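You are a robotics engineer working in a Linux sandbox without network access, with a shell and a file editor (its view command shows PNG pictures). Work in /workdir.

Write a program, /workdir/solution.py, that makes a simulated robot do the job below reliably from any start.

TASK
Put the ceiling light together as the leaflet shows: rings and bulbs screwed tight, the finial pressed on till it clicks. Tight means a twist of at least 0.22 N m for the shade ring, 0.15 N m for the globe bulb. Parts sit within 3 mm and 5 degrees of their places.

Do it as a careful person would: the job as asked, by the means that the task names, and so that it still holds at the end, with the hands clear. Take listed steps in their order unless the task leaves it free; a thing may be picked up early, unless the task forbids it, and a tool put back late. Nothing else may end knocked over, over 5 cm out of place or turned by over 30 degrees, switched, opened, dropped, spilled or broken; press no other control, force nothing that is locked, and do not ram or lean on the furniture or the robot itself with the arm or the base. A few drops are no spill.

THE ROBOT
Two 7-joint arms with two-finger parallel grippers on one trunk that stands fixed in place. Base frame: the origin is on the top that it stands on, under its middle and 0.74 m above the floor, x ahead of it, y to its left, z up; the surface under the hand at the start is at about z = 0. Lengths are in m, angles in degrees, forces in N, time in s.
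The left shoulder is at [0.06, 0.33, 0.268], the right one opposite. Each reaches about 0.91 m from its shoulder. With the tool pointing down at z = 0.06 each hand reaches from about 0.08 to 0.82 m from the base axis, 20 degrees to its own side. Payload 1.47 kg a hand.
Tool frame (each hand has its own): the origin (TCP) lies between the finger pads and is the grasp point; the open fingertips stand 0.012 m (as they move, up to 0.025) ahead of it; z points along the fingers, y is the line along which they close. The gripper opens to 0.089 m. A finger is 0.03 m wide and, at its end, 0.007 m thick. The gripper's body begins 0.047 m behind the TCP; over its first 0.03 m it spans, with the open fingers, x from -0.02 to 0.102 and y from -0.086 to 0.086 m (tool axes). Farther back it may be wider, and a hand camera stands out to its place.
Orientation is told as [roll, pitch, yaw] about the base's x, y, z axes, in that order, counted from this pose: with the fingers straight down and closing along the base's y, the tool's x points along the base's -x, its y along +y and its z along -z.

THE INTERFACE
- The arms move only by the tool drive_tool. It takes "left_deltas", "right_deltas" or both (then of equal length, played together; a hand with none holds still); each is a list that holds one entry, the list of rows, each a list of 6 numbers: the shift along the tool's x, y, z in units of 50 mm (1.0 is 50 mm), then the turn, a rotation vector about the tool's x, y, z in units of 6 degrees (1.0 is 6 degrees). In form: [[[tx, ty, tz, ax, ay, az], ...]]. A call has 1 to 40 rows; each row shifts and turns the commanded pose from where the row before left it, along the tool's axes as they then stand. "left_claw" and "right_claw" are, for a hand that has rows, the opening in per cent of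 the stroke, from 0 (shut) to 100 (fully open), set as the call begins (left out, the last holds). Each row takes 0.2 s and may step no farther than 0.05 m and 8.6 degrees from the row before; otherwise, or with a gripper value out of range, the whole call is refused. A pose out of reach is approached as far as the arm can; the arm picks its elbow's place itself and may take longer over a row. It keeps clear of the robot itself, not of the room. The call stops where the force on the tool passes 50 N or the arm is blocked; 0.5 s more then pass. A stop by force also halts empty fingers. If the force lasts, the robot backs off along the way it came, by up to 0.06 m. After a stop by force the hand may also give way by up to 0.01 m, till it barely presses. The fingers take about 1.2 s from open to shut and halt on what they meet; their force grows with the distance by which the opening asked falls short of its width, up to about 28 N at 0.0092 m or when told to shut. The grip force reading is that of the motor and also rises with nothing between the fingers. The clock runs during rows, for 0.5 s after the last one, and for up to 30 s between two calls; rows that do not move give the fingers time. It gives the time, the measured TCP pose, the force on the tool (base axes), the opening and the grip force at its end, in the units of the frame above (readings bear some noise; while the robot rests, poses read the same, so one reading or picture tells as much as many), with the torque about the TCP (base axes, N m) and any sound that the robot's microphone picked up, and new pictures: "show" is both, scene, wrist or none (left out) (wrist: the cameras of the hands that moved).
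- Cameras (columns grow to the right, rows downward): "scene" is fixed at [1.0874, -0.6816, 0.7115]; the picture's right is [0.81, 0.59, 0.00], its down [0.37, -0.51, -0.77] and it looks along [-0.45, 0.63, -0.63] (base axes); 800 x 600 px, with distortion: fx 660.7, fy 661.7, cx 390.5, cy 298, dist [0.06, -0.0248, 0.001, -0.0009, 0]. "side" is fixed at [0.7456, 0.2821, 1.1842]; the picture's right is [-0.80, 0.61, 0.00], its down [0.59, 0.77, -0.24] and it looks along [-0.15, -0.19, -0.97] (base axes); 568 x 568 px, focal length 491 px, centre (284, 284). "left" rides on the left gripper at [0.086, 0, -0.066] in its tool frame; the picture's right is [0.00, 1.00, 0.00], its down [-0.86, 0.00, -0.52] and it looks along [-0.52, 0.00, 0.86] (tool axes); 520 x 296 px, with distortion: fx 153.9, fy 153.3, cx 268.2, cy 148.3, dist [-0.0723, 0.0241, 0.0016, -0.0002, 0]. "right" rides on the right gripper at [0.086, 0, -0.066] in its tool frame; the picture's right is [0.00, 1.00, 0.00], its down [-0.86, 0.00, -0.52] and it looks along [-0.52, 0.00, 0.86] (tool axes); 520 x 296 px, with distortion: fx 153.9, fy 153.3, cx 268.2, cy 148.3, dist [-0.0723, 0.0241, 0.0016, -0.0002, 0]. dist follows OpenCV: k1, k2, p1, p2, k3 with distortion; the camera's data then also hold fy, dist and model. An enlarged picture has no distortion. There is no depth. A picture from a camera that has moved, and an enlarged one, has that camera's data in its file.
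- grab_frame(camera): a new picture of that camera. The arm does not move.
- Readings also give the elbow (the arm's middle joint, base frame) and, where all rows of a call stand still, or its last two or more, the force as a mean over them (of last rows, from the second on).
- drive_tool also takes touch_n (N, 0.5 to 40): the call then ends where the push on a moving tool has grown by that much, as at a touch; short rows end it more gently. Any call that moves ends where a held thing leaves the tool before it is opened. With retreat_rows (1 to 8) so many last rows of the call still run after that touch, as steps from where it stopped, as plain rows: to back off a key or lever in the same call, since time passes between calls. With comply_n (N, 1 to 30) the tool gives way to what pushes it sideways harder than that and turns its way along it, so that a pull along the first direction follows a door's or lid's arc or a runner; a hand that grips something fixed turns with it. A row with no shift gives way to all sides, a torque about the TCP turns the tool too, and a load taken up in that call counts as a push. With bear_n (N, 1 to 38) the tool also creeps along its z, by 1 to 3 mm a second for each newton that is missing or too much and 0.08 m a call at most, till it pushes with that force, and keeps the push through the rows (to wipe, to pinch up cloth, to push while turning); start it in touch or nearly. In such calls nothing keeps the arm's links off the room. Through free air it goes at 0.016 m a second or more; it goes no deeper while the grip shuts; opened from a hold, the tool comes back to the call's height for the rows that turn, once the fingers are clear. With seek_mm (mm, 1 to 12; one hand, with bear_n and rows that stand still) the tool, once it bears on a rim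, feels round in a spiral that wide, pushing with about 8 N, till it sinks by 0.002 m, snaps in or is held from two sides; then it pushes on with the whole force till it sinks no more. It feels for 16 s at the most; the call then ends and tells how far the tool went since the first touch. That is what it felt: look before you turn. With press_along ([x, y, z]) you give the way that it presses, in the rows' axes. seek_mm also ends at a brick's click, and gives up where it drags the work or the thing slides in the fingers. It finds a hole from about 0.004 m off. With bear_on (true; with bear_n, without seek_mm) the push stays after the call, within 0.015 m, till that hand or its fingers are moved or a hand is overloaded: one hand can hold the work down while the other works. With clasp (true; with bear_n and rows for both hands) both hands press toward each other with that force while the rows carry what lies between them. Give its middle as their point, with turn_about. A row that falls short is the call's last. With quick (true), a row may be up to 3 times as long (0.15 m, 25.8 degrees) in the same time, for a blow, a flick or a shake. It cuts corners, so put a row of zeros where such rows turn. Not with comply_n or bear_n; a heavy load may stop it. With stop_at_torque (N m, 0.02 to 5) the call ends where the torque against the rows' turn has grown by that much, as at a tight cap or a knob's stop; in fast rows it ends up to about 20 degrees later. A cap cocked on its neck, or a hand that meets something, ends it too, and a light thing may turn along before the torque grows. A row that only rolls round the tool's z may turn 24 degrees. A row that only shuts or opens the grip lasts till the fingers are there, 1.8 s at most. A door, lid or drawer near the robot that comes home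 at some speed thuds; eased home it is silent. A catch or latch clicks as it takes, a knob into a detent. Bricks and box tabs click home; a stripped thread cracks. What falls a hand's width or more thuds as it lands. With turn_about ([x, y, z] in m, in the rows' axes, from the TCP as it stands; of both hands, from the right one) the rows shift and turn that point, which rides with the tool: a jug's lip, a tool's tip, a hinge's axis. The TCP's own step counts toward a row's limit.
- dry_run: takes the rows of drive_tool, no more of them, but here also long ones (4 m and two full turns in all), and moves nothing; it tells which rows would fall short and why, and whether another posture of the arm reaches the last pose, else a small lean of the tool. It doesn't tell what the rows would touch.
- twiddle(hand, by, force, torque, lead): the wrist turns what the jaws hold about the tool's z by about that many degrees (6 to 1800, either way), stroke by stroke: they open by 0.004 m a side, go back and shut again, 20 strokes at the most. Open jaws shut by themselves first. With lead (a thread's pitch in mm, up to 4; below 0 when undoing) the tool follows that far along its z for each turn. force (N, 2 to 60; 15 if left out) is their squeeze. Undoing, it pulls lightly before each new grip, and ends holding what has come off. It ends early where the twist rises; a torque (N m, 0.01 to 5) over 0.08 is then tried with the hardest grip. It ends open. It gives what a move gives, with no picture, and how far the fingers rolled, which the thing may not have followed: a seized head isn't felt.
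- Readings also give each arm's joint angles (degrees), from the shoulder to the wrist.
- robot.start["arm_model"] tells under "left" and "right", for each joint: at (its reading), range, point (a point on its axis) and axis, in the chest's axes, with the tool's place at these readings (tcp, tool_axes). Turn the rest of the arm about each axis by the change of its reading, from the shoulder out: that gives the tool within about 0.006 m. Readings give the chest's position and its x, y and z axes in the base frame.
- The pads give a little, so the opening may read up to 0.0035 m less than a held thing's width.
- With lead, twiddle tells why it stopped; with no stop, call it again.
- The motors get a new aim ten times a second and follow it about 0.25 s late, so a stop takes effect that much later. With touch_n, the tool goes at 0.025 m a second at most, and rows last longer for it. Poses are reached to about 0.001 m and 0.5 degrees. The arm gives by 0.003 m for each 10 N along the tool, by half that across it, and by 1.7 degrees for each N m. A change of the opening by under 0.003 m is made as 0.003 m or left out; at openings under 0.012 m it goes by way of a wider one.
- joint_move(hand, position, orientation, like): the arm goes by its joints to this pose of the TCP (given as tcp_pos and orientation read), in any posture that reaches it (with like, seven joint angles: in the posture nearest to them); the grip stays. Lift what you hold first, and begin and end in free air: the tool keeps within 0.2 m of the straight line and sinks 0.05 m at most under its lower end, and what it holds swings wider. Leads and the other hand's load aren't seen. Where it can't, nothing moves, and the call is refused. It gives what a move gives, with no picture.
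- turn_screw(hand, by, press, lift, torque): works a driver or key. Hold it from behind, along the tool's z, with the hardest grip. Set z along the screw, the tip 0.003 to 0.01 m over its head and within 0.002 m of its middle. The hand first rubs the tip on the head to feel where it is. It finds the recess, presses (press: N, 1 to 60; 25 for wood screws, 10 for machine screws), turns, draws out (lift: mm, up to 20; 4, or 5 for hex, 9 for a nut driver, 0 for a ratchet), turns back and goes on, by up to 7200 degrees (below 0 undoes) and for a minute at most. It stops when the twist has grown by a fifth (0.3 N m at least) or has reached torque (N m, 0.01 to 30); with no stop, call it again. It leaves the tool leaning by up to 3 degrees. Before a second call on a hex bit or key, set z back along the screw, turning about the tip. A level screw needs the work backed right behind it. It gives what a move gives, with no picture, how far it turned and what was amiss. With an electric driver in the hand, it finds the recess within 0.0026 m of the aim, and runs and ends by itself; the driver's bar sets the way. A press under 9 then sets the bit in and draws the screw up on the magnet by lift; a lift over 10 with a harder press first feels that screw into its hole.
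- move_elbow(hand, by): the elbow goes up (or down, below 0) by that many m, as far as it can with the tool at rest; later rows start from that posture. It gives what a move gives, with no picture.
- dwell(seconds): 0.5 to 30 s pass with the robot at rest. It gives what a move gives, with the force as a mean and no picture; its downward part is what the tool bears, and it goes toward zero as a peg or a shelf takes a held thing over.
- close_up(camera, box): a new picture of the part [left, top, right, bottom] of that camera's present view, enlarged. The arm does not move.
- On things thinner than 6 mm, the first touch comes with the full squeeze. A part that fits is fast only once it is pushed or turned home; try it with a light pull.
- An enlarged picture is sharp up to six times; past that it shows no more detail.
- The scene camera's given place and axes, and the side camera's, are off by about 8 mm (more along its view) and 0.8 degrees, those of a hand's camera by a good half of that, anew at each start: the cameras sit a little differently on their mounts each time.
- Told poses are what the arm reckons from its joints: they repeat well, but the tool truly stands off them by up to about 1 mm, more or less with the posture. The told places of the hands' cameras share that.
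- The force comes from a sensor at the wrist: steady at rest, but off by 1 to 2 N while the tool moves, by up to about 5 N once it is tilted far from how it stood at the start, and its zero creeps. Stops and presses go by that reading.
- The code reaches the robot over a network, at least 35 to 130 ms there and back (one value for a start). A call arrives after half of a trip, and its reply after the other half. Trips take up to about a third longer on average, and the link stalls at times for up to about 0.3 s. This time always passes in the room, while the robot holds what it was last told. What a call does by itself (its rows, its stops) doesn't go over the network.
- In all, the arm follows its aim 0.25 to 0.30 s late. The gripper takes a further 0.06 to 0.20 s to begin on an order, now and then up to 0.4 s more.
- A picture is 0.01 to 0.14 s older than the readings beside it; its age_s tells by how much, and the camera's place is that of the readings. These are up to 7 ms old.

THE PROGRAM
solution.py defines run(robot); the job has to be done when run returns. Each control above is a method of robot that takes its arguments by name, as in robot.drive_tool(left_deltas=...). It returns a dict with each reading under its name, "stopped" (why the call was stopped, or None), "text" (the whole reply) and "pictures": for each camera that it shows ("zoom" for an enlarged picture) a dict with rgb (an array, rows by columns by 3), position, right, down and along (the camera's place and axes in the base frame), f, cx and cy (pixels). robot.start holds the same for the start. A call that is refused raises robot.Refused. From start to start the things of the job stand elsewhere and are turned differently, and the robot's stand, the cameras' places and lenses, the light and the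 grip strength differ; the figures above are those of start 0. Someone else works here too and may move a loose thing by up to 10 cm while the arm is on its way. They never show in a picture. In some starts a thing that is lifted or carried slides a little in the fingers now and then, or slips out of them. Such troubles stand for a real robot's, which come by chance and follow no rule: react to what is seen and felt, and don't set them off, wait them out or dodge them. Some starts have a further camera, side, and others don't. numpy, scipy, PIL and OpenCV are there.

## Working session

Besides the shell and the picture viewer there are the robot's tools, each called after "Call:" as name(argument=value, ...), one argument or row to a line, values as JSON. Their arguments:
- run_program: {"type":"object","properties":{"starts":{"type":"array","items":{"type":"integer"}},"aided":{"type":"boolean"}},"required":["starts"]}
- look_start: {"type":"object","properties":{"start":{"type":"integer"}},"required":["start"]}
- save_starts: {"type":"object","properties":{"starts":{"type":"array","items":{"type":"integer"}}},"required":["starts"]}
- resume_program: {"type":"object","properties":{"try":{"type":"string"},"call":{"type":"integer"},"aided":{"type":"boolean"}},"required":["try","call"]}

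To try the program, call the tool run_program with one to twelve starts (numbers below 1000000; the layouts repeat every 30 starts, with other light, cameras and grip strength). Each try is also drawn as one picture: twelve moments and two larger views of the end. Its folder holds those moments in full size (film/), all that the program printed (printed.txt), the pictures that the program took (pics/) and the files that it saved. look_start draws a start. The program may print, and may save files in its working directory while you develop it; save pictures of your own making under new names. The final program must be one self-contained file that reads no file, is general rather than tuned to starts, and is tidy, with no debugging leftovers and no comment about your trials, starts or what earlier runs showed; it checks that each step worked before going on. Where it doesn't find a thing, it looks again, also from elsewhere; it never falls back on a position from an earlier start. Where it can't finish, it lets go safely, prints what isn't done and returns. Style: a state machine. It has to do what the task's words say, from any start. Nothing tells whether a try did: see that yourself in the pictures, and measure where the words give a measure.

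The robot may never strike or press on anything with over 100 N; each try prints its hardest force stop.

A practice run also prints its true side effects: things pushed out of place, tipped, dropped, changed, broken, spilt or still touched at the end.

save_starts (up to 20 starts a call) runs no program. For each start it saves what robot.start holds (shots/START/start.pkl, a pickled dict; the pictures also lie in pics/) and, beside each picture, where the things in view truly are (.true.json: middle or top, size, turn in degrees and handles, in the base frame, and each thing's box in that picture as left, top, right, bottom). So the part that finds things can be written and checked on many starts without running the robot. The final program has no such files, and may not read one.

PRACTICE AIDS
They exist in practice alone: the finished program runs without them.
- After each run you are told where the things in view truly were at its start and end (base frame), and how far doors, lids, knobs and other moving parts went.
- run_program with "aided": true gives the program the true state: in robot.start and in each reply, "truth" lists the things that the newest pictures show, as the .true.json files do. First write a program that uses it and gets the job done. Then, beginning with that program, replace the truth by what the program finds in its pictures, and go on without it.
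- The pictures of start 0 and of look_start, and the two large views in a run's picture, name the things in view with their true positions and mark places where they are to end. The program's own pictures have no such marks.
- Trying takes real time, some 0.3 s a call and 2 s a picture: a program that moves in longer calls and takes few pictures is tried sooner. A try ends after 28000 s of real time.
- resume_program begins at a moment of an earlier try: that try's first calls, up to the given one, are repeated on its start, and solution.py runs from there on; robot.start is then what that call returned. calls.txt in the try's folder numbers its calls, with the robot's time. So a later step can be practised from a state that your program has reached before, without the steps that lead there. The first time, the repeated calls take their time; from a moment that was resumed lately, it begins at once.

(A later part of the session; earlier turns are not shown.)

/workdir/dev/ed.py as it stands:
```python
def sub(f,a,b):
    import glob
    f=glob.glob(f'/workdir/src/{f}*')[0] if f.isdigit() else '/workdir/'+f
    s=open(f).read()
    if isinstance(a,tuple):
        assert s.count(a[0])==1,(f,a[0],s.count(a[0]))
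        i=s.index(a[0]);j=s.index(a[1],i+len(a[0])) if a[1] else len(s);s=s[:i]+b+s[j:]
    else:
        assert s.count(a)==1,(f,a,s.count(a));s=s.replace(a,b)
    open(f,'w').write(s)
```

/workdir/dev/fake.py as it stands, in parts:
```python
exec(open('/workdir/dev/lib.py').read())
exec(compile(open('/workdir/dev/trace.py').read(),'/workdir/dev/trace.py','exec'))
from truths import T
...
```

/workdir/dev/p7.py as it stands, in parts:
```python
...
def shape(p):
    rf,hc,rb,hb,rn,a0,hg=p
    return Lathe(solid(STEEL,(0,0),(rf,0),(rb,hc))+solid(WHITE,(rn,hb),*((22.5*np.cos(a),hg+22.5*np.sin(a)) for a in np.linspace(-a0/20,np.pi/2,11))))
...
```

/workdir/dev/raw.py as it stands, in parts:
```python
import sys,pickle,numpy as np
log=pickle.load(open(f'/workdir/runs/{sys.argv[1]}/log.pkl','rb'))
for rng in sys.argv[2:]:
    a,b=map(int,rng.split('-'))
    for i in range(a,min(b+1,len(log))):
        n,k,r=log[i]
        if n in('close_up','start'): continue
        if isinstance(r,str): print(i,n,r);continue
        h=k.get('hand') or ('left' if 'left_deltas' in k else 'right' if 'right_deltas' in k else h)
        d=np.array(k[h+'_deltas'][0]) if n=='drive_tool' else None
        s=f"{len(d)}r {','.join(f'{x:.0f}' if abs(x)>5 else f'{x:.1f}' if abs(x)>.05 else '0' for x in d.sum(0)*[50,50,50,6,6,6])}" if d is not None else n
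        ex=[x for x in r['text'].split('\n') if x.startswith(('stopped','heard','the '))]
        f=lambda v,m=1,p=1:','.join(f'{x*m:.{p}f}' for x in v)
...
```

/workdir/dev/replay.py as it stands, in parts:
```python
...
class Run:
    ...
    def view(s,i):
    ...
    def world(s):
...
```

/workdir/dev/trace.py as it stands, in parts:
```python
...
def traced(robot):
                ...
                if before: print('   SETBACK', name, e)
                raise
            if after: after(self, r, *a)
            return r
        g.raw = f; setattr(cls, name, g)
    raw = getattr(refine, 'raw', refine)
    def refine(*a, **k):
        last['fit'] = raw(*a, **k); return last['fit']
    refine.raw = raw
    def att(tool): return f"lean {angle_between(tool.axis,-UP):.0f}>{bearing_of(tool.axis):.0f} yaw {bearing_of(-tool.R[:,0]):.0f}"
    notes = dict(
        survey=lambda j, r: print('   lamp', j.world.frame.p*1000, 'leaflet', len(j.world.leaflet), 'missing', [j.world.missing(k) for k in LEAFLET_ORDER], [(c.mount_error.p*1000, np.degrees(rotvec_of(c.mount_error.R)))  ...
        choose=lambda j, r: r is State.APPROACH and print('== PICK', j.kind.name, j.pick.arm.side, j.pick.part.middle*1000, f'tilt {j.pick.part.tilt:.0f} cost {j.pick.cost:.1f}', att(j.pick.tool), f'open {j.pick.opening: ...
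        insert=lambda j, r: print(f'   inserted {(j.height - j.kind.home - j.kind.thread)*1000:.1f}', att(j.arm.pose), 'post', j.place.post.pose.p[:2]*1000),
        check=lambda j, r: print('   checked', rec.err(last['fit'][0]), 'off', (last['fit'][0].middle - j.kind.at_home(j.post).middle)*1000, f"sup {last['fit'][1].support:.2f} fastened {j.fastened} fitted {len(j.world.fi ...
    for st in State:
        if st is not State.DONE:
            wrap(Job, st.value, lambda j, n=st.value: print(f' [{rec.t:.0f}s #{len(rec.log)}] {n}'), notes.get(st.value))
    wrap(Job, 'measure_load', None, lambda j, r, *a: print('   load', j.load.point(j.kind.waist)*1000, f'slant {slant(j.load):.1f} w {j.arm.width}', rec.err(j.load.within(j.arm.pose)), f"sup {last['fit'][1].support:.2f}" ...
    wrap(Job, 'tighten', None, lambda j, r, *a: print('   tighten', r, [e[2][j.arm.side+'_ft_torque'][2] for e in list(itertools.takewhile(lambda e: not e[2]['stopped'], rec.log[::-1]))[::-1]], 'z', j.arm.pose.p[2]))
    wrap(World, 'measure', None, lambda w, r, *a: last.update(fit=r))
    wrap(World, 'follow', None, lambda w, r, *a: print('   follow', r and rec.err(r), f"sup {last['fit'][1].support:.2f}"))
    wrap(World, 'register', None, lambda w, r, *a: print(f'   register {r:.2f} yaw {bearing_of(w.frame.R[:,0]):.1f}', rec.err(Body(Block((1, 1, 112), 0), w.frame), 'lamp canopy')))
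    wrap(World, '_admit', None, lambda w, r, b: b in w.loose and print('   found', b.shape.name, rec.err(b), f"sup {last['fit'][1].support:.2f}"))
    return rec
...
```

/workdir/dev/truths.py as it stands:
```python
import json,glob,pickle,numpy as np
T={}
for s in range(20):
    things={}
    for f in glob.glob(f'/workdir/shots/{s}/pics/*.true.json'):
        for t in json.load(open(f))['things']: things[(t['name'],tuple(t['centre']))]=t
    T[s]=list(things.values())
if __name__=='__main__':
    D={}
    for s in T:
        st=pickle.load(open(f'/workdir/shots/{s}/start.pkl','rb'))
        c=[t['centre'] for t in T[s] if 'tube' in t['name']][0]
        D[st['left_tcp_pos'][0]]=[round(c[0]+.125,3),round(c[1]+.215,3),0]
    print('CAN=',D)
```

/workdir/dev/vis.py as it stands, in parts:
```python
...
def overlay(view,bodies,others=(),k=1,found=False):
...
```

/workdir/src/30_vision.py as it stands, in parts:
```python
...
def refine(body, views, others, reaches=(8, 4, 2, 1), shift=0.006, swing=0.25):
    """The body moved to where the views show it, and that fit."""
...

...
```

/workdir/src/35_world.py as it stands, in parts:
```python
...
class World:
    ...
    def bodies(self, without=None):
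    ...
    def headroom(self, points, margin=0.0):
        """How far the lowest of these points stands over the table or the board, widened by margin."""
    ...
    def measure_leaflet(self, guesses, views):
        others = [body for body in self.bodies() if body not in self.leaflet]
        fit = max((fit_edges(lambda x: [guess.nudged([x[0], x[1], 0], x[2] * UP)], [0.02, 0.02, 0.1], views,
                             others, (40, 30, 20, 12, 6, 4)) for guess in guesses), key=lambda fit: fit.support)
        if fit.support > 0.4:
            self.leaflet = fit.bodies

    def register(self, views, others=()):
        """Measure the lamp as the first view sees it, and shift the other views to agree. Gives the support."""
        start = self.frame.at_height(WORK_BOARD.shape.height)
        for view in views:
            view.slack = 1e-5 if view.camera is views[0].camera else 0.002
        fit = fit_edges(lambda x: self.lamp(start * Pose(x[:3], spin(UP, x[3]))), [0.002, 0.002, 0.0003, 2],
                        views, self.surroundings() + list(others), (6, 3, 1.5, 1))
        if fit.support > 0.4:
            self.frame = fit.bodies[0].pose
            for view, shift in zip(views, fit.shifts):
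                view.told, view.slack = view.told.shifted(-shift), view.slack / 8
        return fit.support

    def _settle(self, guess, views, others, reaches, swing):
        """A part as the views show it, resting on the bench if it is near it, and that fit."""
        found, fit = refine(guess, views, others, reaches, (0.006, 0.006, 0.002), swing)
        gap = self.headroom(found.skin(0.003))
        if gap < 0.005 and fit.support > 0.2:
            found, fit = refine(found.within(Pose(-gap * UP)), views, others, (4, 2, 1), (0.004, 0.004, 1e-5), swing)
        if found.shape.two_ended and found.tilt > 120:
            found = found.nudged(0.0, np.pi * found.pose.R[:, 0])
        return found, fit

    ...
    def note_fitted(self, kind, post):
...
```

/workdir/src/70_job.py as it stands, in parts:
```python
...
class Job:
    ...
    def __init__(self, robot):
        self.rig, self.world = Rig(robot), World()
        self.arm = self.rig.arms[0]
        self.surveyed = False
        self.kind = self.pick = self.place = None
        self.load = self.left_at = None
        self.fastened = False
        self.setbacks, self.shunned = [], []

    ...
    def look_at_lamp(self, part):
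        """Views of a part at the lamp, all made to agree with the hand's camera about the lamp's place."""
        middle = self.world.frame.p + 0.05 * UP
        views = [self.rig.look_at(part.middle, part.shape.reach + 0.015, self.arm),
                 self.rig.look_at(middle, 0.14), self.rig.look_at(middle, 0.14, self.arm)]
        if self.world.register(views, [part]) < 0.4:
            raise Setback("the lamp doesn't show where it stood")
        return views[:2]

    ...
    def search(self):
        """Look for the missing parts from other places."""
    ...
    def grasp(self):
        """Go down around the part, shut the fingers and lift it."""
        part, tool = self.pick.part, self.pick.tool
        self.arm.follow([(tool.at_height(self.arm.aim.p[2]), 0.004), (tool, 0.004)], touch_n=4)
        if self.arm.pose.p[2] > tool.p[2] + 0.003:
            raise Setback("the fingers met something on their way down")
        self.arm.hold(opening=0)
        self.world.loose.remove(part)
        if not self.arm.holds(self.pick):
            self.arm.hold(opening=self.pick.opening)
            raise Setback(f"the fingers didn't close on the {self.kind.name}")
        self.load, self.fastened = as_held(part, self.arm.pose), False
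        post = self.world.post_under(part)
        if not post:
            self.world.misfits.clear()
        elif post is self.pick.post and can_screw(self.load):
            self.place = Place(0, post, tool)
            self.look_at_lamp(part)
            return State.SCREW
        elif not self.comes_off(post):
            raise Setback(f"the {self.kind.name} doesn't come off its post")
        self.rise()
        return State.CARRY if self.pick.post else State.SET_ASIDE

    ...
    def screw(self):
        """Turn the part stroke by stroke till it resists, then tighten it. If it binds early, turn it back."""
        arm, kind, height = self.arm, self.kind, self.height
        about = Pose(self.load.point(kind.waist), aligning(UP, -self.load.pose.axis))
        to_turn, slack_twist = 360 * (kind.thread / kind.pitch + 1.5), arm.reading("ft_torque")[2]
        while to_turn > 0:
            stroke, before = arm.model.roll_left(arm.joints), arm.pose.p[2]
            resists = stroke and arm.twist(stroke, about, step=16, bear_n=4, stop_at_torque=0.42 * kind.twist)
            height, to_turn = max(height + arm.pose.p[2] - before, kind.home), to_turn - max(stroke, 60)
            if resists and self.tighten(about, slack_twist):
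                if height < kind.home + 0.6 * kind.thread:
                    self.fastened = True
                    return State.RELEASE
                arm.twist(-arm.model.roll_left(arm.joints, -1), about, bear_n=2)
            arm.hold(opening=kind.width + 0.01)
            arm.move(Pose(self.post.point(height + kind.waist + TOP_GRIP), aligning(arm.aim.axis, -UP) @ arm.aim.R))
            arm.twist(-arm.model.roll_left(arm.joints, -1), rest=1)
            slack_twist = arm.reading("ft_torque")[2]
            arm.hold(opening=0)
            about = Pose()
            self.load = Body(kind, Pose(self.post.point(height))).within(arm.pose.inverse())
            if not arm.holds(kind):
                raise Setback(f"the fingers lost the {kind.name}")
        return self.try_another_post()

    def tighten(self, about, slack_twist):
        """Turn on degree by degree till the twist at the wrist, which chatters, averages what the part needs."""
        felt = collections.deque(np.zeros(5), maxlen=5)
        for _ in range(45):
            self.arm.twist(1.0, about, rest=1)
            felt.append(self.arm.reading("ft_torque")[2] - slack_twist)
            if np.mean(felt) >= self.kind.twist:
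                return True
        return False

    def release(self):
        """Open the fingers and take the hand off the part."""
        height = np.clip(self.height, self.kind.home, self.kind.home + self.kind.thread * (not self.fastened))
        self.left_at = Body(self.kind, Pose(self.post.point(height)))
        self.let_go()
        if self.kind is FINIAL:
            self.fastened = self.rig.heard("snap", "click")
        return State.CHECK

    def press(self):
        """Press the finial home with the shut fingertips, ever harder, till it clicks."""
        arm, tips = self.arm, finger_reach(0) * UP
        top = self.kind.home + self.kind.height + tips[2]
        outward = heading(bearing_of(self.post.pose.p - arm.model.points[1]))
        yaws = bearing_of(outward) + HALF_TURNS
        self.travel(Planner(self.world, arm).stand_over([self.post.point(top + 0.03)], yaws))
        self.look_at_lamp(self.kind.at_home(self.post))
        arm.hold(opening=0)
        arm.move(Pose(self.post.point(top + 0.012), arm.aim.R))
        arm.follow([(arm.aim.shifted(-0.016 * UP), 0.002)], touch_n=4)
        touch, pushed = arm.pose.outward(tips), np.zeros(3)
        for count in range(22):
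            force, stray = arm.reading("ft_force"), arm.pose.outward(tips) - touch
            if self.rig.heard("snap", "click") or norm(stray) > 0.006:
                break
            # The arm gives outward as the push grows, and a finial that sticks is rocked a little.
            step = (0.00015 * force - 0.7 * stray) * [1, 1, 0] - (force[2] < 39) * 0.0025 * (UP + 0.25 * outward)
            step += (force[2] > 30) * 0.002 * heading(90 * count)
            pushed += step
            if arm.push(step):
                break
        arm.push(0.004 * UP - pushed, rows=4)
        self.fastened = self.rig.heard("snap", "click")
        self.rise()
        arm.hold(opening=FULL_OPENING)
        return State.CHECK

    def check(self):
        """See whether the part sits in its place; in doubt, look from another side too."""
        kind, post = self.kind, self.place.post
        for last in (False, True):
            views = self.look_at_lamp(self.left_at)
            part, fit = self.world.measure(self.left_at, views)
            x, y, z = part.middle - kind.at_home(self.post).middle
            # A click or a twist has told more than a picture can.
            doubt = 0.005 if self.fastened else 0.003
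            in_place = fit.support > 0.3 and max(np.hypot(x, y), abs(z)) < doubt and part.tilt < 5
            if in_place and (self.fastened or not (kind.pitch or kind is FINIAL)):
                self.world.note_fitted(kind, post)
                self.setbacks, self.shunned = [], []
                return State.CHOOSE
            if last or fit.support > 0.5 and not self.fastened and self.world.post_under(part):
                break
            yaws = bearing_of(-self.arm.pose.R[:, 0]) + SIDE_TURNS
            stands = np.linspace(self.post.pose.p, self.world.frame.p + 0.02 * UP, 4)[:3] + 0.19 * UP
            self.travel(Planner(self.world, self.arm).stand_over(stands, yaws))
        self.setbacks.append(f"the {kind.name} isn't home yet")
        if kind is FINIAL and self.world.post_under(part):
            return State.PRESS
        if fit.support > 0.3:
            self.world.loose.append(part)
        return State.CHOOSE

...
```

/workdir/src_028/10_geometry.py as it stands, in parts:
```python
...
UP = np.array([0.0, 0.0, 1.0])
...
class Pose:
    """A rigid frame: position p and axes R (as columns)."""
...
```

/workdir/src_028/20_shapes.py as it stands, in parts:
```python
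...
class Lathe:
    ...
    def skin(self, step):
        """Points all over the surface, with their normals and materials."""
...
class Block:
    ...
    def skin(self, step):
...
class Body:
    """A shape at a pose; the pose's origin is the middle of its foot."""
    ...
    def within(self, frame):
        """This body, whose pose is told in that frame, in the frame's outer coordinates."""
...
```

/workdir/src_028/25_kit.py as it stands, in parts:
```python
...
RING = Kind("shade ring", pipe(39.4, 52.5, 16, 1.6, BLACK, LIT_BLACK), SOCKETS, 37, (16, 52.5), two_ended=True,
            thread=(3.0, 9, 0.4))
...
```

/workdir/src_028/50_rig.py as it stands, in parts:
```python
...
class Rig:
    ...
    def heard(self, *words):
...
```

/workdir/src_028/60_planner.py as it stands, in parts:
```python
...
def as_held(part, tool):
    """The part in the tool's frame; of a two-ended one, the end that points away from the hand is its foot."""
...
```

```bash
cd /workdir; cat runs/02[48]_*/printed.txt | grep -o "register 0\.[0-9]*" | awk '{print int($2*20)/20}' | sort -n | uniq -c | tr '\n' ';'; echo; cat > tmp/s34.py <<'E'
exec(open('/workdir/dev/replay.py').read())
r=Run('028_start34');w=r.world();ii=[i for i in r.files if 376<=i<386];print(ii)
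ring=Body(RING,Pose([0.635,0.497,0]));w.loose=[ring];V=[r.view(i) for i in ii[2:5]];print(refine(ring,V[1:],w.bodies(without=ring),(4,2,1))[1].support)
ims=[cv2.resize(overlay(v,[ring],w.bodies(without=ring)),(420,420)) for v in V]
cv2.imwrite('tmp/s44.png',np.hstack(ims))
E
OMP_NUM_THREADS=1 python tmp/s34.py; sed -n '/^TONES/,/^class Edges/p' src/30_vision.py | sed -n '/def expected/,$p' | head -30; grep -n "TONES\b" src/*.py | head -4
```

```text
      2 0.4;     19 0.45;     40 0.5;     76 0.55;    107 0.6;    113 0.65;    163 0.7;    146 0.75;     76 0.8;     29 0.85;     11 0.9;
[378, 379, 380, 382, 383]
0.6053840054682161
    def expected(self, pixels, bodies):
        """What each pixel should show: the distance, the material and the body's index."""
        hits = first_hits(self.pose.p, self.rays(pixels.reshape(-1, 2)), list(bodies) + self.blinds)
        return [found.reshape(pixels.shape[:-1]) for found in hits]


class Edges:
src/30_vision.py:4:TONES, TONE_SPREADS = np.split(np.array([
src/30_vision.py:112:        contrast = (TONES[material[1]] - TONES[material[0]]) / EDGE_SCALE
src/30_vision.py:211:                         for middle, spread in zip(TONES[:ROBOT], TONE_SPREADS)])
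src/35_world.py:13:            camera.gain = camera.gain * np.float32(colour_of(TONES[BOARD]) / np.median(colours, axis=0))
```

View /workdir/tmp/s44.png

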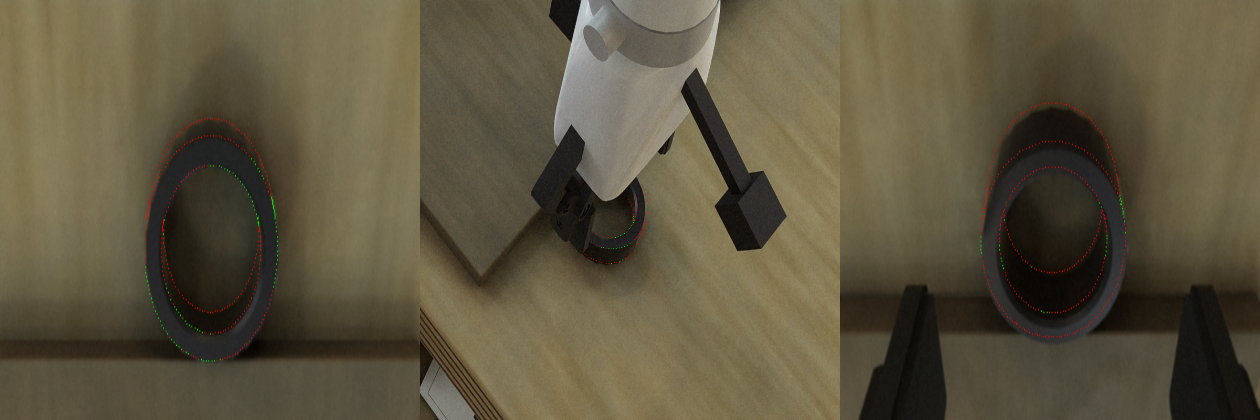

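```bash
cd /workdir; python - <<'E'
exec(open('dev/ed.py').read())
sub('35',('        gap = self.headroom(found.skin(0.003))','        if found.shape.two_ended and found.tilt > 120'),'''        # By the board's edge a part may rest on either level.
        gaps = {round(self.headroom(found.skin(0.003), margin), 4) for margin in (-0.006, 0.0)}
        rests = [found.within(Pose(-gap * UP)) for gap in gaps if gap < 0.005 and fit.support > 0.2]
        found, fit = max((refine(rest, views, others, (4, 2, 1), (0.004, 0.004, 1e-5), swing) for rest in rests),
                         key=lambda entry: entry[1].support, default=(found, fit))
''')
sub('35','''        if fit.support > 0.4:
            self.frame = fit.bodies[0].pose''','''        if fit.support > 0.33:
            self.frame = fit.bodies[0].pose''')
sub('35','''view.slack / 8
        return fit.support''','''view.slack / 8
        return fit.support > 0.33''')
sub('35','and shift the other views to agree. Gives the support."""','and shift the other views to agree. Tells whether it shows."""')
sub('70','if self.world.register(views, [part]) < 0.4:','if not self.world.register(views, [part]):')
s=open('dev/trace.py').read()
s=s.replace("    refine.raw = raw\n","""    refine.raw = raw
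    global fit_edges
    raw2 = getattr(fit_edges, 'raw', fit_edges)
    def fit_edges(*a, **k):
        last['edges'] = raw2(*a, **k); return last['edges']
    fit_edges.raw = raw2
""").replace("register {r:.2f}","register {last[\"edges\"].support:.2f}")
open('dev/trace.py','w').write(s)
E
grep -n -B3 -A3 "register 0.4[0-4]" runs/028_start36/printed.txt | cut -c1-170; grep -h "register" runs/028_*/printed.txt | python -c "
import sys,re,numpy as np
R=[]
for l in sys.stdin:
    m=re.search(r'register (\S+).*err \[(.*?)\]',l)
    if m: R.append([float(m[1]),*map(float,m[2].split())])
R=np.array(R);e=np.hypot(R[:,1],R[:,2])
for lo in (.4,.5,.6,.7,.8): k=(R[:,0]>=lo)&(R[:,0]<lo+.1);print(lo,k.sum(),np.percentile(e[k],[50,95,100]).round(1) if k.any() else '')
"; python dev/show.py 028 30 -a | sed -n 11,13p | cut -c1-400;python dev/raw.py 028_start30 295-304 | cut -c1-220
```

```text
205-   tighten True [0.38, 0.27, 0.46, 0.44, 0.55] z 0.0981
206- [643s #367] release
207- [647s #369] check
208:   register 0.42 yaw -0.2 at [547.6  26.9  67.9] err [-1.4 -4.1 -0.1] tilt 0.0/0
209-   checked at [598.5 108.9  79.7] err [ 0.5 -2.1  2.7] tilt 0.0/0 off [3.6 0.8 2.8] sup 0.50 fastened True fitted 10
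210- [647s #372] choose
211-== PICK shade ring left [588.6 467.5  20. ] tilt 0 cost 16.4 lean 20>60 yaw 60 open 0.072
0.4 13 [1.5 2.8 4.3]
0.5 62 [1.4 2.6 3. ]
0.6 103 [1.2 2.6 3.1]
0.7 150 [0.9 2.  5. ]
0.8 58 [0.8 2.1 4.3]
#252 shade r 672,-354,27 t0 l15 f1.4/.73 f1.5/.62 L0.6/.65 L1.4/.64 ins0.5 l14 chk1.1,1.1 t0.0/.66 n8
#278 ring l 574,323,20 t0 l0 f1.5/.73 f2.0/.69 L1.2/.78 L1.8/.41! seek![0.0011, -0.0003, -0.0001 seek![-0.0035, 0.0022, -0.0008 !#297 insert the shade ring doesn't go onto its post found!e ring 595,112,87 e0.9
#310 ring l 595,112,87 t0 l0 f1.2/.71 f1.5/.72 TT4:0.86 chk0.2,-0.0 t0.0/.54 n9
296 475s 5r -1.5,0.8,18,2.5,0.2,0 | p 597.3,109.3,121.2 o -2.2,-0.9,-120.6 F -0.1,-0.2,0.1 T 0.01,-0.03,-0.01 w 52.0
297 477s 17r 0.4,1.3,30,0,0,0 touch=4 | p 597.6,109.5,106.5 o -2.1,-0.9,-120.6 F -0.5,0.2,0.7 T -0.02,-0.06,0.01 w 52.0 stopped in row 8 (.. the force on the tool changed by 
298 484s 2r 0,0,0,0,0,0 bear=7 seek=4 | p 598.6,109.4,106.5 o -2.5,-1.1,-120.6 F -0.8,-0.1,1.1 T -0.02,-0.05,0.01 w 51.7 the left tool went.. [0.0011, -0.0003, -0.0001] stopped in row 2 (.. it sank and bears again, or is
299 486s 11r 0.3,0.7,16,0,0,0 touch=4 | p 598.6,109.4,106.5 o -2.4,-1.0,-120.6 F -0.3,-0.2,0.6 T -0.02,-0.07,0.02 w 51.7 stopped in row 4 (.. the force on the tool changed by 
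300 503s 2r 0,0,0,0,0,0 bear=7 seek=6 | p 595.3,111.4,105.7 o -2.1,-1.6,-125.5 F -2.7,-4.8,7.1 T -0.19,0.08,-0.05 w 51.7 the left tool went.. [-0.0035, 0.0022, -0.0008]
301 504s 11r 0.4,0.5,15,0,0,0 touch=4 | p 595.3,111.4,105.7 o -2.1,-1.6,-125.5 F -0.2,-0.1,0.5 T -0.03,-0.02,0.01 w 51.7 stopped in row 3 (.. the force on the tool changed by 
302 506s dwell seconds=1.5 | p 595.3,111.4,105.7 o -2.1,-1.6,-125.4 F -0.2,0.0,0.5 T -0.03,-0.03,0.00 w 51.7
303 508s 1r 0,0,0,0,0,0 claw=72 | p 595.2,111.4,105.7 o -2.1,-1.6,-125.4 F -0.1,0.0,0.2 T -0.01,-0.02,-0.01 w 63.5
304 510s 7r -2.5,-3.3,-90,0,0,0 | p 595.3,111.6,195.8 o -2.1,-1.6,-125.4 F 0.0,-0.2,0.2 T 0.02,-0.01,-0.01 w 63.5
```

```bash
cd /workdir; cat src/10_geometry.py src/25_kit.py; sed -n 1,100p src/30_vision.py; awk 'length>120{print FILENAME": "FNR}' src/*.py; wc -l src/*.py
```

```text
import collections
import enum
import functools
import itertools

import cv2
import numpy as np
from scipy.linalg import block_diag
from scipy.ndimage import gaussian_filter1d
from scipy.spatial import cKDTree
from scipy.spatial.transform import Rotation

MM = 0.001
UP = np.array([0.0, 0.0, 1.0])


class Setback(Exception):
    """A step did not go as it should."""


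# ---------------------------------------------------------------- geometry

def unit(v):
    v = np.asarray(v, float)
    return v / (np.linalg.norm(v, axis=-1, keepdims=True) + 1e-12)


def norm(v):
    return float(np.linalg.norm(v))


def turn(rotvec):
    return cv2.Rodrigues(np.asarray(rotvec, float))[0]


def spin(axis, degrees):
    return turn(unit(axis) * np.radians(degrees))


def rotvec_of(matrix):
    return Rotation.from_matrix(matrix).as_rotvec()


def angle_between(a, b):
    return float(np.degrees(np.arccos(np.clip(unit(a) @ unit(b), -1, 1))))


def aligning(a, b):
    """The smallest rotation that takes direction a to direction b."""
    axis = np.cross(unit(a), unit(b))
    if norm(axis) < 1e-9:
        axis = np.cross(a, [0.6, 0.8, 0.0])
    return spin(axis, angle_between(a, b))


def heading(degrees, rise=0.0):
    a, b = np.radians([degrees, rise])
    return np.array([np.cos(a) * np.cos(b), np.sin(a) * np.cos(b), np.sin(b)])


def bearing_of(direction):
    return float(np.degrees(np.arctan2(direction[1], direction[0])))


def circle(radius, step):
    """Angles of points that lie about one step apart on a circle."""
    count = max(8, int(2 * np.pi * radius / step))
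    return np.arange(count) * (2 * np.pi / count)


def cylindrical(radius, angles, height):
    return np.stack(np.broadcast_arrays(radius * np.cos(angles), radius * np.sin(angles), height), -1)


class Pose:
    """A rigid frame: position p and axes R (as columns)."""

    def __init__(self, p=(0, 0, 0), R=np.eye(3)):
        self.p, self.R = np.array(p, float), np.array(R, float)

    def __mul__(self, other):
        return Pose(self.p + self.R @ other.p, self.R @ other.R)

    def inverse(self):
        return Pose(-self.R.T @ self.p, self.R.T)

    def outward(self, points):
        return np.asarray(points, float) @ self.R.T + self.p

    def inward(self, points):
        return (np.asarray(points, float) - self.p) @ self.R

    def shifted(self, by):
        return Pose(self.p + by, self.R)

    def at_height(self, z):
        return Pose([self.p[0], self.p[1], z], self.R)

    def turned(self, rotation, about):
        return Pose(about + rotation @ (self.p - about), rotation @ self.R)

    def toward(self, other, share):
        swing = rotvec_of(self.R.T @ other.R)
        return Pose(self.p + share * (other.p - self.p), self.R @ turn(share * swing))

    def degrees_to(self, other):
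        return float(np.degrees(norm(rotvec_of(self.R.T @ other.R))))

    @property
    def axis(self):
        return self.R[:, 2]


# ---------------------------------------------------------------- the kit

DISH = Body(Lathe(solid(COPPER, (0, 0), (130, 0), (130, 12), (124, 20), (0, 20))), Pose())
SOCKET = Lathe(solid(BLACK, (0, 0), (18.9, 0), (18.9, 58), (17, 60), (15.5, 60), (14, 58.5), (14, 39), (0, 39)))
SOCKETS = [Body(SOCKET, Pose(0.094 * heading(angle) + 0.02 * UP)) for angle in (60, 180, 300)]
ROD = Body(Lathe(solid(STEEL, (0, 0), (5, 0), (5, 91), (4, 92), (0, 92))), Pose(0.02 * UP))

WORK_BOARD = Body(Block((340, 880, 12), BOARD), Pose([0.005, 0, -0.012]))
CLEATS = [Body(Block((12, 80, 14), WOOD), Pose(0.138 * heading(angle), spin(UP, angle))) for angle in range(0, 360, 90)]
HOLDERS = [Body(Lathe(pipe(28.2, 40, 16, 0.8, WOOD, WOOD)), Pose([x, 0.205, 0])) for x in (-0.085, 0.015, 0.115)]
LEAFLET = Body(Block((6, 420, 300), WHITE), Pose(0.002 * UP, spin([0, 1, 0], -30)))


class Kind(Lathe):
    """A sort of part. Lengths are given in mm.

    posts: the sockets or the rod that take one each. home: the height of its foot over the post's
    foot when fitted. waist: the height and the width at which it is gripped. lying: its tilt when
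    it lies on its side. thread: the pitch, the length that is screwed, and the twist (N m) to apply."""

    def __init__(self, name, outline, posts, home, waist, lying=None, two_ended=False, thread=(0, 0, 0)):
        super().__init__(outline)
        self.name, self.posts, self.home, self.lying, self.two_ended = name, posts, home * MM, lying, two_ended
        self.waist, self.width = np.array(waist) * MM
        self.pitch, self.thread, self.twist = np.array(thread) * [MM, MM, 1]

    def at_home(self, post):
        return Body(self, post.pose.shifted(self.home * UP))

    def postures(self):
        """The ways in which it can rest over the origin, the upright one first."""
        bearings = range(0, 180 if self.two_ended else 360, 30) if self.lying else []
        axes = [UP] + [heading(bearing, 90 - self.lying) for bearing in bearings]
        bodies = [Body(self, Pose(R=aligning(UP, axis))) for axis in axes]
        return [body.within(Pose(-np.append(body.middle[:2], body.skin(0.003)[:, 2].min()))) for body in bodies]


SLEEVE = Kind("socket sleeve", pipe(39.8, 49.5, 34, 1.2, BRASS, LIT_BRASS), SOCKETS, 0, (22, 49), lying=90,
              two_ended=True)
TUBE = Kind("stem tube", pipe(11.5, 18, 82, 0.8, BRASS, BRASS), [ROD], 0, (62, 17.5), lying=90, two_ended=True)
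FINIAL = Kind("finial", solid(BRASS, (0, 0), (9.1, 0), (9.5, 0.4), (9.5, 12), (11, 16))
              + solid(LIT_BRASS, (11, 24), (3, 33), (0, 33)), [ROD], 82, (20, 21.5), lying=93)
SHADE = Kind("enamel shade", solid(GREEN, (20.5, 0), (28, 0), (62.5, 13.5), (67.2, 29.3))
             + solid(DIM_WHITE, (63, 30.3), (59.5, 15.5), (28, 2.2), (20.5, 2.2), (20.5, 0)),
             SOCKETS, 34, (30, 4.5))
RING = Kind("shade ring", pipe(39.4, 52.5, 16, 1.6, BLACK, LIT_BLACK), SOCKETS, 37, (16, 52.5), two_ended=True,
            thread=(3.0, 9, 0.4))
BULB = Kind("globe bulb", solid(STEEL, (0, 0), (6, 0), (12.6, 5)) + solid(WHITE, (13, 24.3), *(
    (22.5 * np.cos(a), 53.5 + 22.5 * np.sin(a)) for a in np.linspace(-0.68, np.pi / 2, 11))),
    SOCKETS, 39, (53.5, 44.8), lying=78, thread=(3.6, 7, 0.23))
LEAFLET_ORDER = (SLEEVE, TUBE, FINIAL, SHADE, RING, BULB)


# ---------------------------------------------------------------- pictures

# For each material under white light: log brightness, log red/blue and log green/red, then their spreads.
TONES, TONE_SPREADS = np.split(np.array([
    [4.85, 0.42, -0.09, 0.22, 0.07, 0.03],  # TABLE
    [4.42, 0.33, -0.07, 0.25, 0.07, 0.03],  # BOARD
    [3.46, 0.03, -0.02, 0.45, 0.14, 0.07],  # BLACK
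    [4.00, 1.35, -0.33, 0.60, 0.28, 0.09],  # BRASS
    [5.20, 0.07, 0.01, 0.22, 0.13, 0.06],  # WHITE
    [4.40, 0.08, -0.03, 0.38, 0.10, 0.05],  # STEEL
    [3.80, -0.15, 0.52, 0.40, 0.20, 0.18],  # GREEN
    [4.30, 0.80, -0.34, 0.28, 0.09, 0.04],  # COPPER
    [4.42, 0.59, -0.18, 0.30, 0.10, 0.05],  # WOOD
    [3.60, 0.05, -0.02, 0.40, 0.10, 0.05],  # ROBOT
    [3.98, 0.01, -0.02, 0.45, 0.14, 0.07],  # LIT_BLACK
    [4.70, 1.15, -0.28, 0.60, 0.28, 0.09],  # LIT_BRASS
    [4.75, -0.03, 0.07, 0.22, 0.13, 0.06],  # DIM_WHITE
], np.float32), 2, axis=1)
EDGE_SCALE = np.array([0.75, 0.2, 0.12])


def tone_of(rgb):
    red, green, blue = np.moveaxis(rgb + np.float32(6), -1, 0)
    return np.log(np.stack([(red + green + blue) / 3, red / blue, green / red], -1))


def colour_of(tone):
    shares = np.exp(np.stack([0 * tone[..., 0], tone[..., 2], -tone[..., 1]], -1))
    return np.exp(tone[..., :1]) * shares / shares.mean(-1, keepdims=True) - 6


def camera_pose(picture):
    axes = np.array([picture["right"], picture["down"], picture["along"]]).T
    return Pose(picture["position"], Rotation.from_matrix(axes).as_matrix())


class Camera:
    """A camera's lens, with what has been learnt about its mount and its colour cast."""

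    def __init__(self, name, picture):
        self.name = name
        self.size = np.array(picture["rgb"].shape[1::-1])
        self.matrix = np.array([[picture["f"], 0, picture["cx"]],
                                [0, picture.get("fy", picture["f"]), picture["cy"]], [0, 0, 1]], float)
        self.distortion = np.array(picture.get("dist", np.zeros(5)), float)
        self.mount_error = Pose()
        self.mount_spread = np.array([4, 4, 7, 9, 9, 9]) * (1.5e-3 if name == "scene" else 1e-3)
        self.gain = np.ones(3, np.float32)


class View:
    """One picture without distortion; blinds are the robot's own bodies as they stood in it."""

    def __init__(self, camera, picture, blinds):
        self.camera, self.told = camera, camera_pose(picture)
        self.raw = np.ascontiguousarray(picture["rgb"], np.uint8)
        self.f, self.centre = float(picture["f"]), np.array([picture["cx"], picture["cy"]], float) - 0.5
        self.size = np.array(self.raw.shape[1::-1])
        self.slack = 0.002
        self.blinds = [body for body in blinds if self.may_show(body)]

    @property
    def pose(self):
        return self.told * self.camera.mount_error

    def project(self, points):
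        local = self.pose.inward(points)
        return self.f * local[..., :2] / np.maximum(local[..., 2:], 1e-3) + self.centre

    def rays(self, pixels):
        flat = (np.asarray(pixels, float) - self.centre) / self.f
        return unit(np.concatenate([flat, np.ones_like(flat[..., :1])], -1)) @ self.pose.R.T

    def holds(self, pixels, margin=0):
        return ((pixels >= margin) & (pixels <= self.size - 1 - margin)).all(-1)

    def scale_at(self, point):
        """Pixels per metre."""
        return self.f / max(self.pose.inward(point)[2], 0.02)

    def may_show(self, body):
        x, y, z = self.pose.inward(body.middle)
        slopes = np.concatenate([self.centre, self.size - self.centre]) / self.f
        return bool(((np.array([-x, -y, x, y]) - slopes * z) / np.hypot(1, slopes) < body.shape.reach).all())

    def colours(self, pixels):
        grid = np.asarray(pixels, np.float32).reshape(len(pixels), -1, 2)
        found = cv2.remap(self.raw, grid, None, cv2.INTER_LINEAR, borderMode=cv2.BORDER_REPLICATE)
        return found.reshape(pixels.shape[:-1] + (3,)) * self.camera.gain

    def grid(self, stride):
        return np.stack(np.meshgrid(*(np.arange(0, n, stride) for n in self.size)), -1).astype(float)

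    def expected(self, pixels, bodies):
        """What each pixel should show: the distance, the material and the body's index."""
        hits = first_hits(self.pose.p, self.rays(pixels.reshape(-1, 2)), list(bodies) + self.blinds)
        return [found.reshape(pixels.shape[:-1]) for found in hits]


class Edges:
  113 src/10_geometry.py
  173 src/20_shapes.py
   54 src/25_kit.py
  273 src/30_vision.py
  252 src/35_world.py
  106 src/40_kinematics.py
  144 src/50_rig.py
  252 src/60_planner.py
  473 src/70_job.py
 1840 total
```

```bash
cd /workdir; python - <<'E'
exec(open('dev/ed.py').read())
sub('10','import collections\n','''"""Puts the ceiling light together in the leaflet's order: sleeves, stem tube, finial, shades, rings, bulbs.

The lamp and the parts are found by fitting their shapes to the pictures. A state machine (Job, at the end)
takes one part after the other, sets it onto its post, fastens it by feel and looks whether it sits right.
"""
import collections
''')
sub('70','''            if resists and self.tighten(about, slack_twist):
                if height < kind.home + 0.6 * kind.thread:
                    self.fastened = True
''','''            twist = resists and self.tighten(about, slack_twist)
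            if twist:
                if height < kind.home + 0.6 * kind.thread:
                    self.fastened = f"tightened to {twist:.2f} N m"
''')
sub('70','''        """Turn on degree by degree till the twist at the wrist, which chatters, averages what the part needs."""''','''        """Turn on degree by degree till the twist, which chatters, averages what the part needs. Gives that mean."""''')
sub('70','''                return True
        return False

    def release''','''                return np.mean(felt)
        return None

    def listen_for_click(self):
        self.fastened = "clicked home" if self.rig.heard("snap", "click") else None
        return self.fastened

    def release''')
s=open('src/70_job.py').read()
s=s.replace('self.fastened = self.rig.heard("snap", "click")','self.listen_for_click()').replace('if self.rig.heard("snap", "click") or norm','if self.listen_for_click() or norm')
s=s.replace('''        self.load = self.left_at = None
        self.fastened = False
''','''        self.load = self.left_at = self.fastened = None
''').replace('as_held(part, self.arm.pose), False','as_held(part, self.arm.pose), None')
s=s.replace('''                self.world.note_fitted(kind, post)
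''','''                print(f"Fitted: {kind.name}, {self.fastened or 'seated'}.")
                self.world.note_fitted(kind, post)
''')
open('src/70_job.py','w').write(s)
E
grep -n "fastened\|listen_for" src/70_job.py | cut -c1-140; awk 'length>120{print FILENAME": "FNR}' src/*.py; sed -i 's/fastened {j.fastened}/fastened {bool(j.fastened)}/; s/print(.   tighten., r,/print("   tighten", bool(r),/' dev/trace.py; cat dev/show.py | head -40; sh dev/build.sh
```

```text
38:        self.load = self.left_at = self.fastened = None
281:        self.load, self.fastened = as_held(part, self.arm.pose), None
349:                    self.fastened = f"tightened to {twist:.2f} N m"
373:    def listen_for_click(self):
374:        self.fastened = "clicked home" if self.rig.heard("snap", "click") else None
375:        return self.fastened
379:        height = np.clip(self.height, self.kind.home, self.kind.home + self.kind.thread * (not self.fastened))
383:            self.listen_for_click()
400:            if self.listen_for_click() or norm(stray) > 0.006:
409:        self.listen_for_click()
422:            doubt = 0.005 if self.fastened else 0.003
424:            if in_place and (self.fastened or not (kind.pitch or kind is FINIAL)):
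425:                print(f"Fitted: {kind.name}, {self.fastened or 'seated'}.")
429:            if last or fit.support > 0.5 and not self.fastened and self.world.post_under(part):
"""show.py RUNPREFIX [starts] [-a]: one line per pick (only unusual ones without -a)"""
import sys,re,glob
al='-a' in sys.argv;args=[a for a in sys.argv[1:] if a!='-a']
def vec(s,k):
    m=re.search(k+r' ?\[([^\]]*)\]',s);return [float(x) for x in m.group(1).replace(',',' ').split()] if m else None
def mag(s,k):
    v=vec(s,k);return f'{(v[0]**2+v[1]**2)**.5:.1f}' if v else ''
def g(p,s):
    m=re.search(p,s);return m.group(1) if m else ''
for d in sorted(glob.glob(f'/workdir/runs/{args[0]}_start*'),key=lambda d:int(d.split('start')[1])):
    if args[1:] and d.split('start')[1] not in args[1:]: continue
    rows=[['']];t='';tw=[];low=[]
    for l in open(d+'/printed.txt'):
        l=l.replace('np.float64(','').rstrip();s=l.strip();r=rows[-1];sup=g(r'sup 0?([\d.]+)',s)
        if not s: continue
        if re.match(r'\[\d+s',s):
            t=g(r'(#\d+)',s)
            if s.split()[-1] in('search','press','survey','relocate'): r.append(s.split()[-1]+('!' if s.endswith(('search','relocate')) else ''))
        elif s.startswith('== PICK'): rows.append([t+' '+g(r'(\w+ [lr])\w+ \[',s)+' '+','.join(f'{x:.0f}' for x in vec(s,''))+' t'+g(r'tilt (\d+)',s)+' l'+g(r'lean (\d+)',s)])
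        elif s.startswith('lamp'): r.append(g(r'(leaflet.*?\])',s))
        elif s.startswith('follow'): r.append('f'+('None' if 'None' in s else mag(s,'err'))+'/'+sup+'!'*(float(sup)<.5))
        elif s.startswith('found') and len(rows)>1: r.append('found!'+s.split(' at ')[0][-6:]+' '+','.join(f'{x:.0f}' for x in vec(s,'at'))+' e'+mag(s,'err'))
        elif s.startswith('found') and mag(s,'err') and float(mag(s,'err'))>3: r.append('!'+s[:90])
        elif s.startswith('load'): r.append('L'+mag(s,'err')+'/'+sup+'!'*(float(sup)<.5))
        elif s.startswith('register'):
            if float(s.split()[1])<.55: r.append('reg!'+s.split()[1])
        elif s.startswith('inserted'): r.append('ins'+s.split()[1]+' l'+g(r'lean (\d+)',s))
        elif s.startswith('tighten'):
            v=re.findall(r'-?\d\.\d+',s.split(' z ')[0]);r.append(f"T{s.split()[1][0]}{len(v)}:{v[-1] if v else ''}"+'!'*('False' in s));tw+=v[-1:]
        elif s.startswith('checked'): r.append('chk'+mag(s,'off')+f",{vec(s,'off')[2]} t"+g(r'tilt ([\d.]+)',s)+'/'+sup+' n'+s.split()[-1]+'!'*(float(sup)<.45))
        elif 'SETBACK' in s or 'REFUSED' in s: r.append('!'+t+s[7:110])
        elif s.startswith('#'):
            if 'seek_mm' in s: r.append('seek!'+g(r"\['.*?: (.{0,25})",s))
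            elif 'heard' in s: r.append(g(r'heard: (\w+)',s)+'!'*('snap' not in s))
            elif 'as much as was asked' not in s and 'torque grew' not in s: r.append('!'+s.split()[0]+g(r"\['(.*)",s)[:110])
        elif not s.startswith('found'): r.append('!'+s[:160])
    print('=====',d[14:],'twists',*tw)
    prev=None
    for r in rows:
        o=[]
1925 solution.py
```

```bash
cd /workdir; export OMP_NUM_THREADS=1; (timeout 560 python dev/fake.py 7 2>&1 | tail -4 | cut -c1-200) & timeout 560 python dev/fake.py 11 2>&1 | grep "Fitted\|SETBACK\|Error\|light\|Not" | cut -c1-200; wait
```

```text
Fitted: socket sleeve, seated.
Fitted: socket sleeve, seated.
Fitted: socket sleeve, seated.
Fitted: stem tube, seated.
Fitted: finial, clicked home.
Fitted: enamel shade, seated.
Fitted: enamel shade, seated.
Fitted: enamel shade, seated.
Fitted: shade ring, tightened to 0.42 N m.
Fitted: shade ring, tightened to 0.42 N m.
Fitted: shade ring, tightened to 0.42 N m.
Fitted: globe bulb, tightened to 0.24 N m.
Fitted: globe bulb, tightened to 0.24 N m.
Fitted: globe bulb, tightened to 0.24 N m.
The light is put together.
 [760s #581] choose
 [760s #581] finish
The light is put together.
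cpu 261.817474758 pictures 215
```

```bash
cd /workdir; sed -i "s/elif not s.startswith('found')/elif not s.startswith(('found','Fitted'))/" dev/show.py; rm -rf src_029; cp -r src src_029
```

```text
(no output)
```

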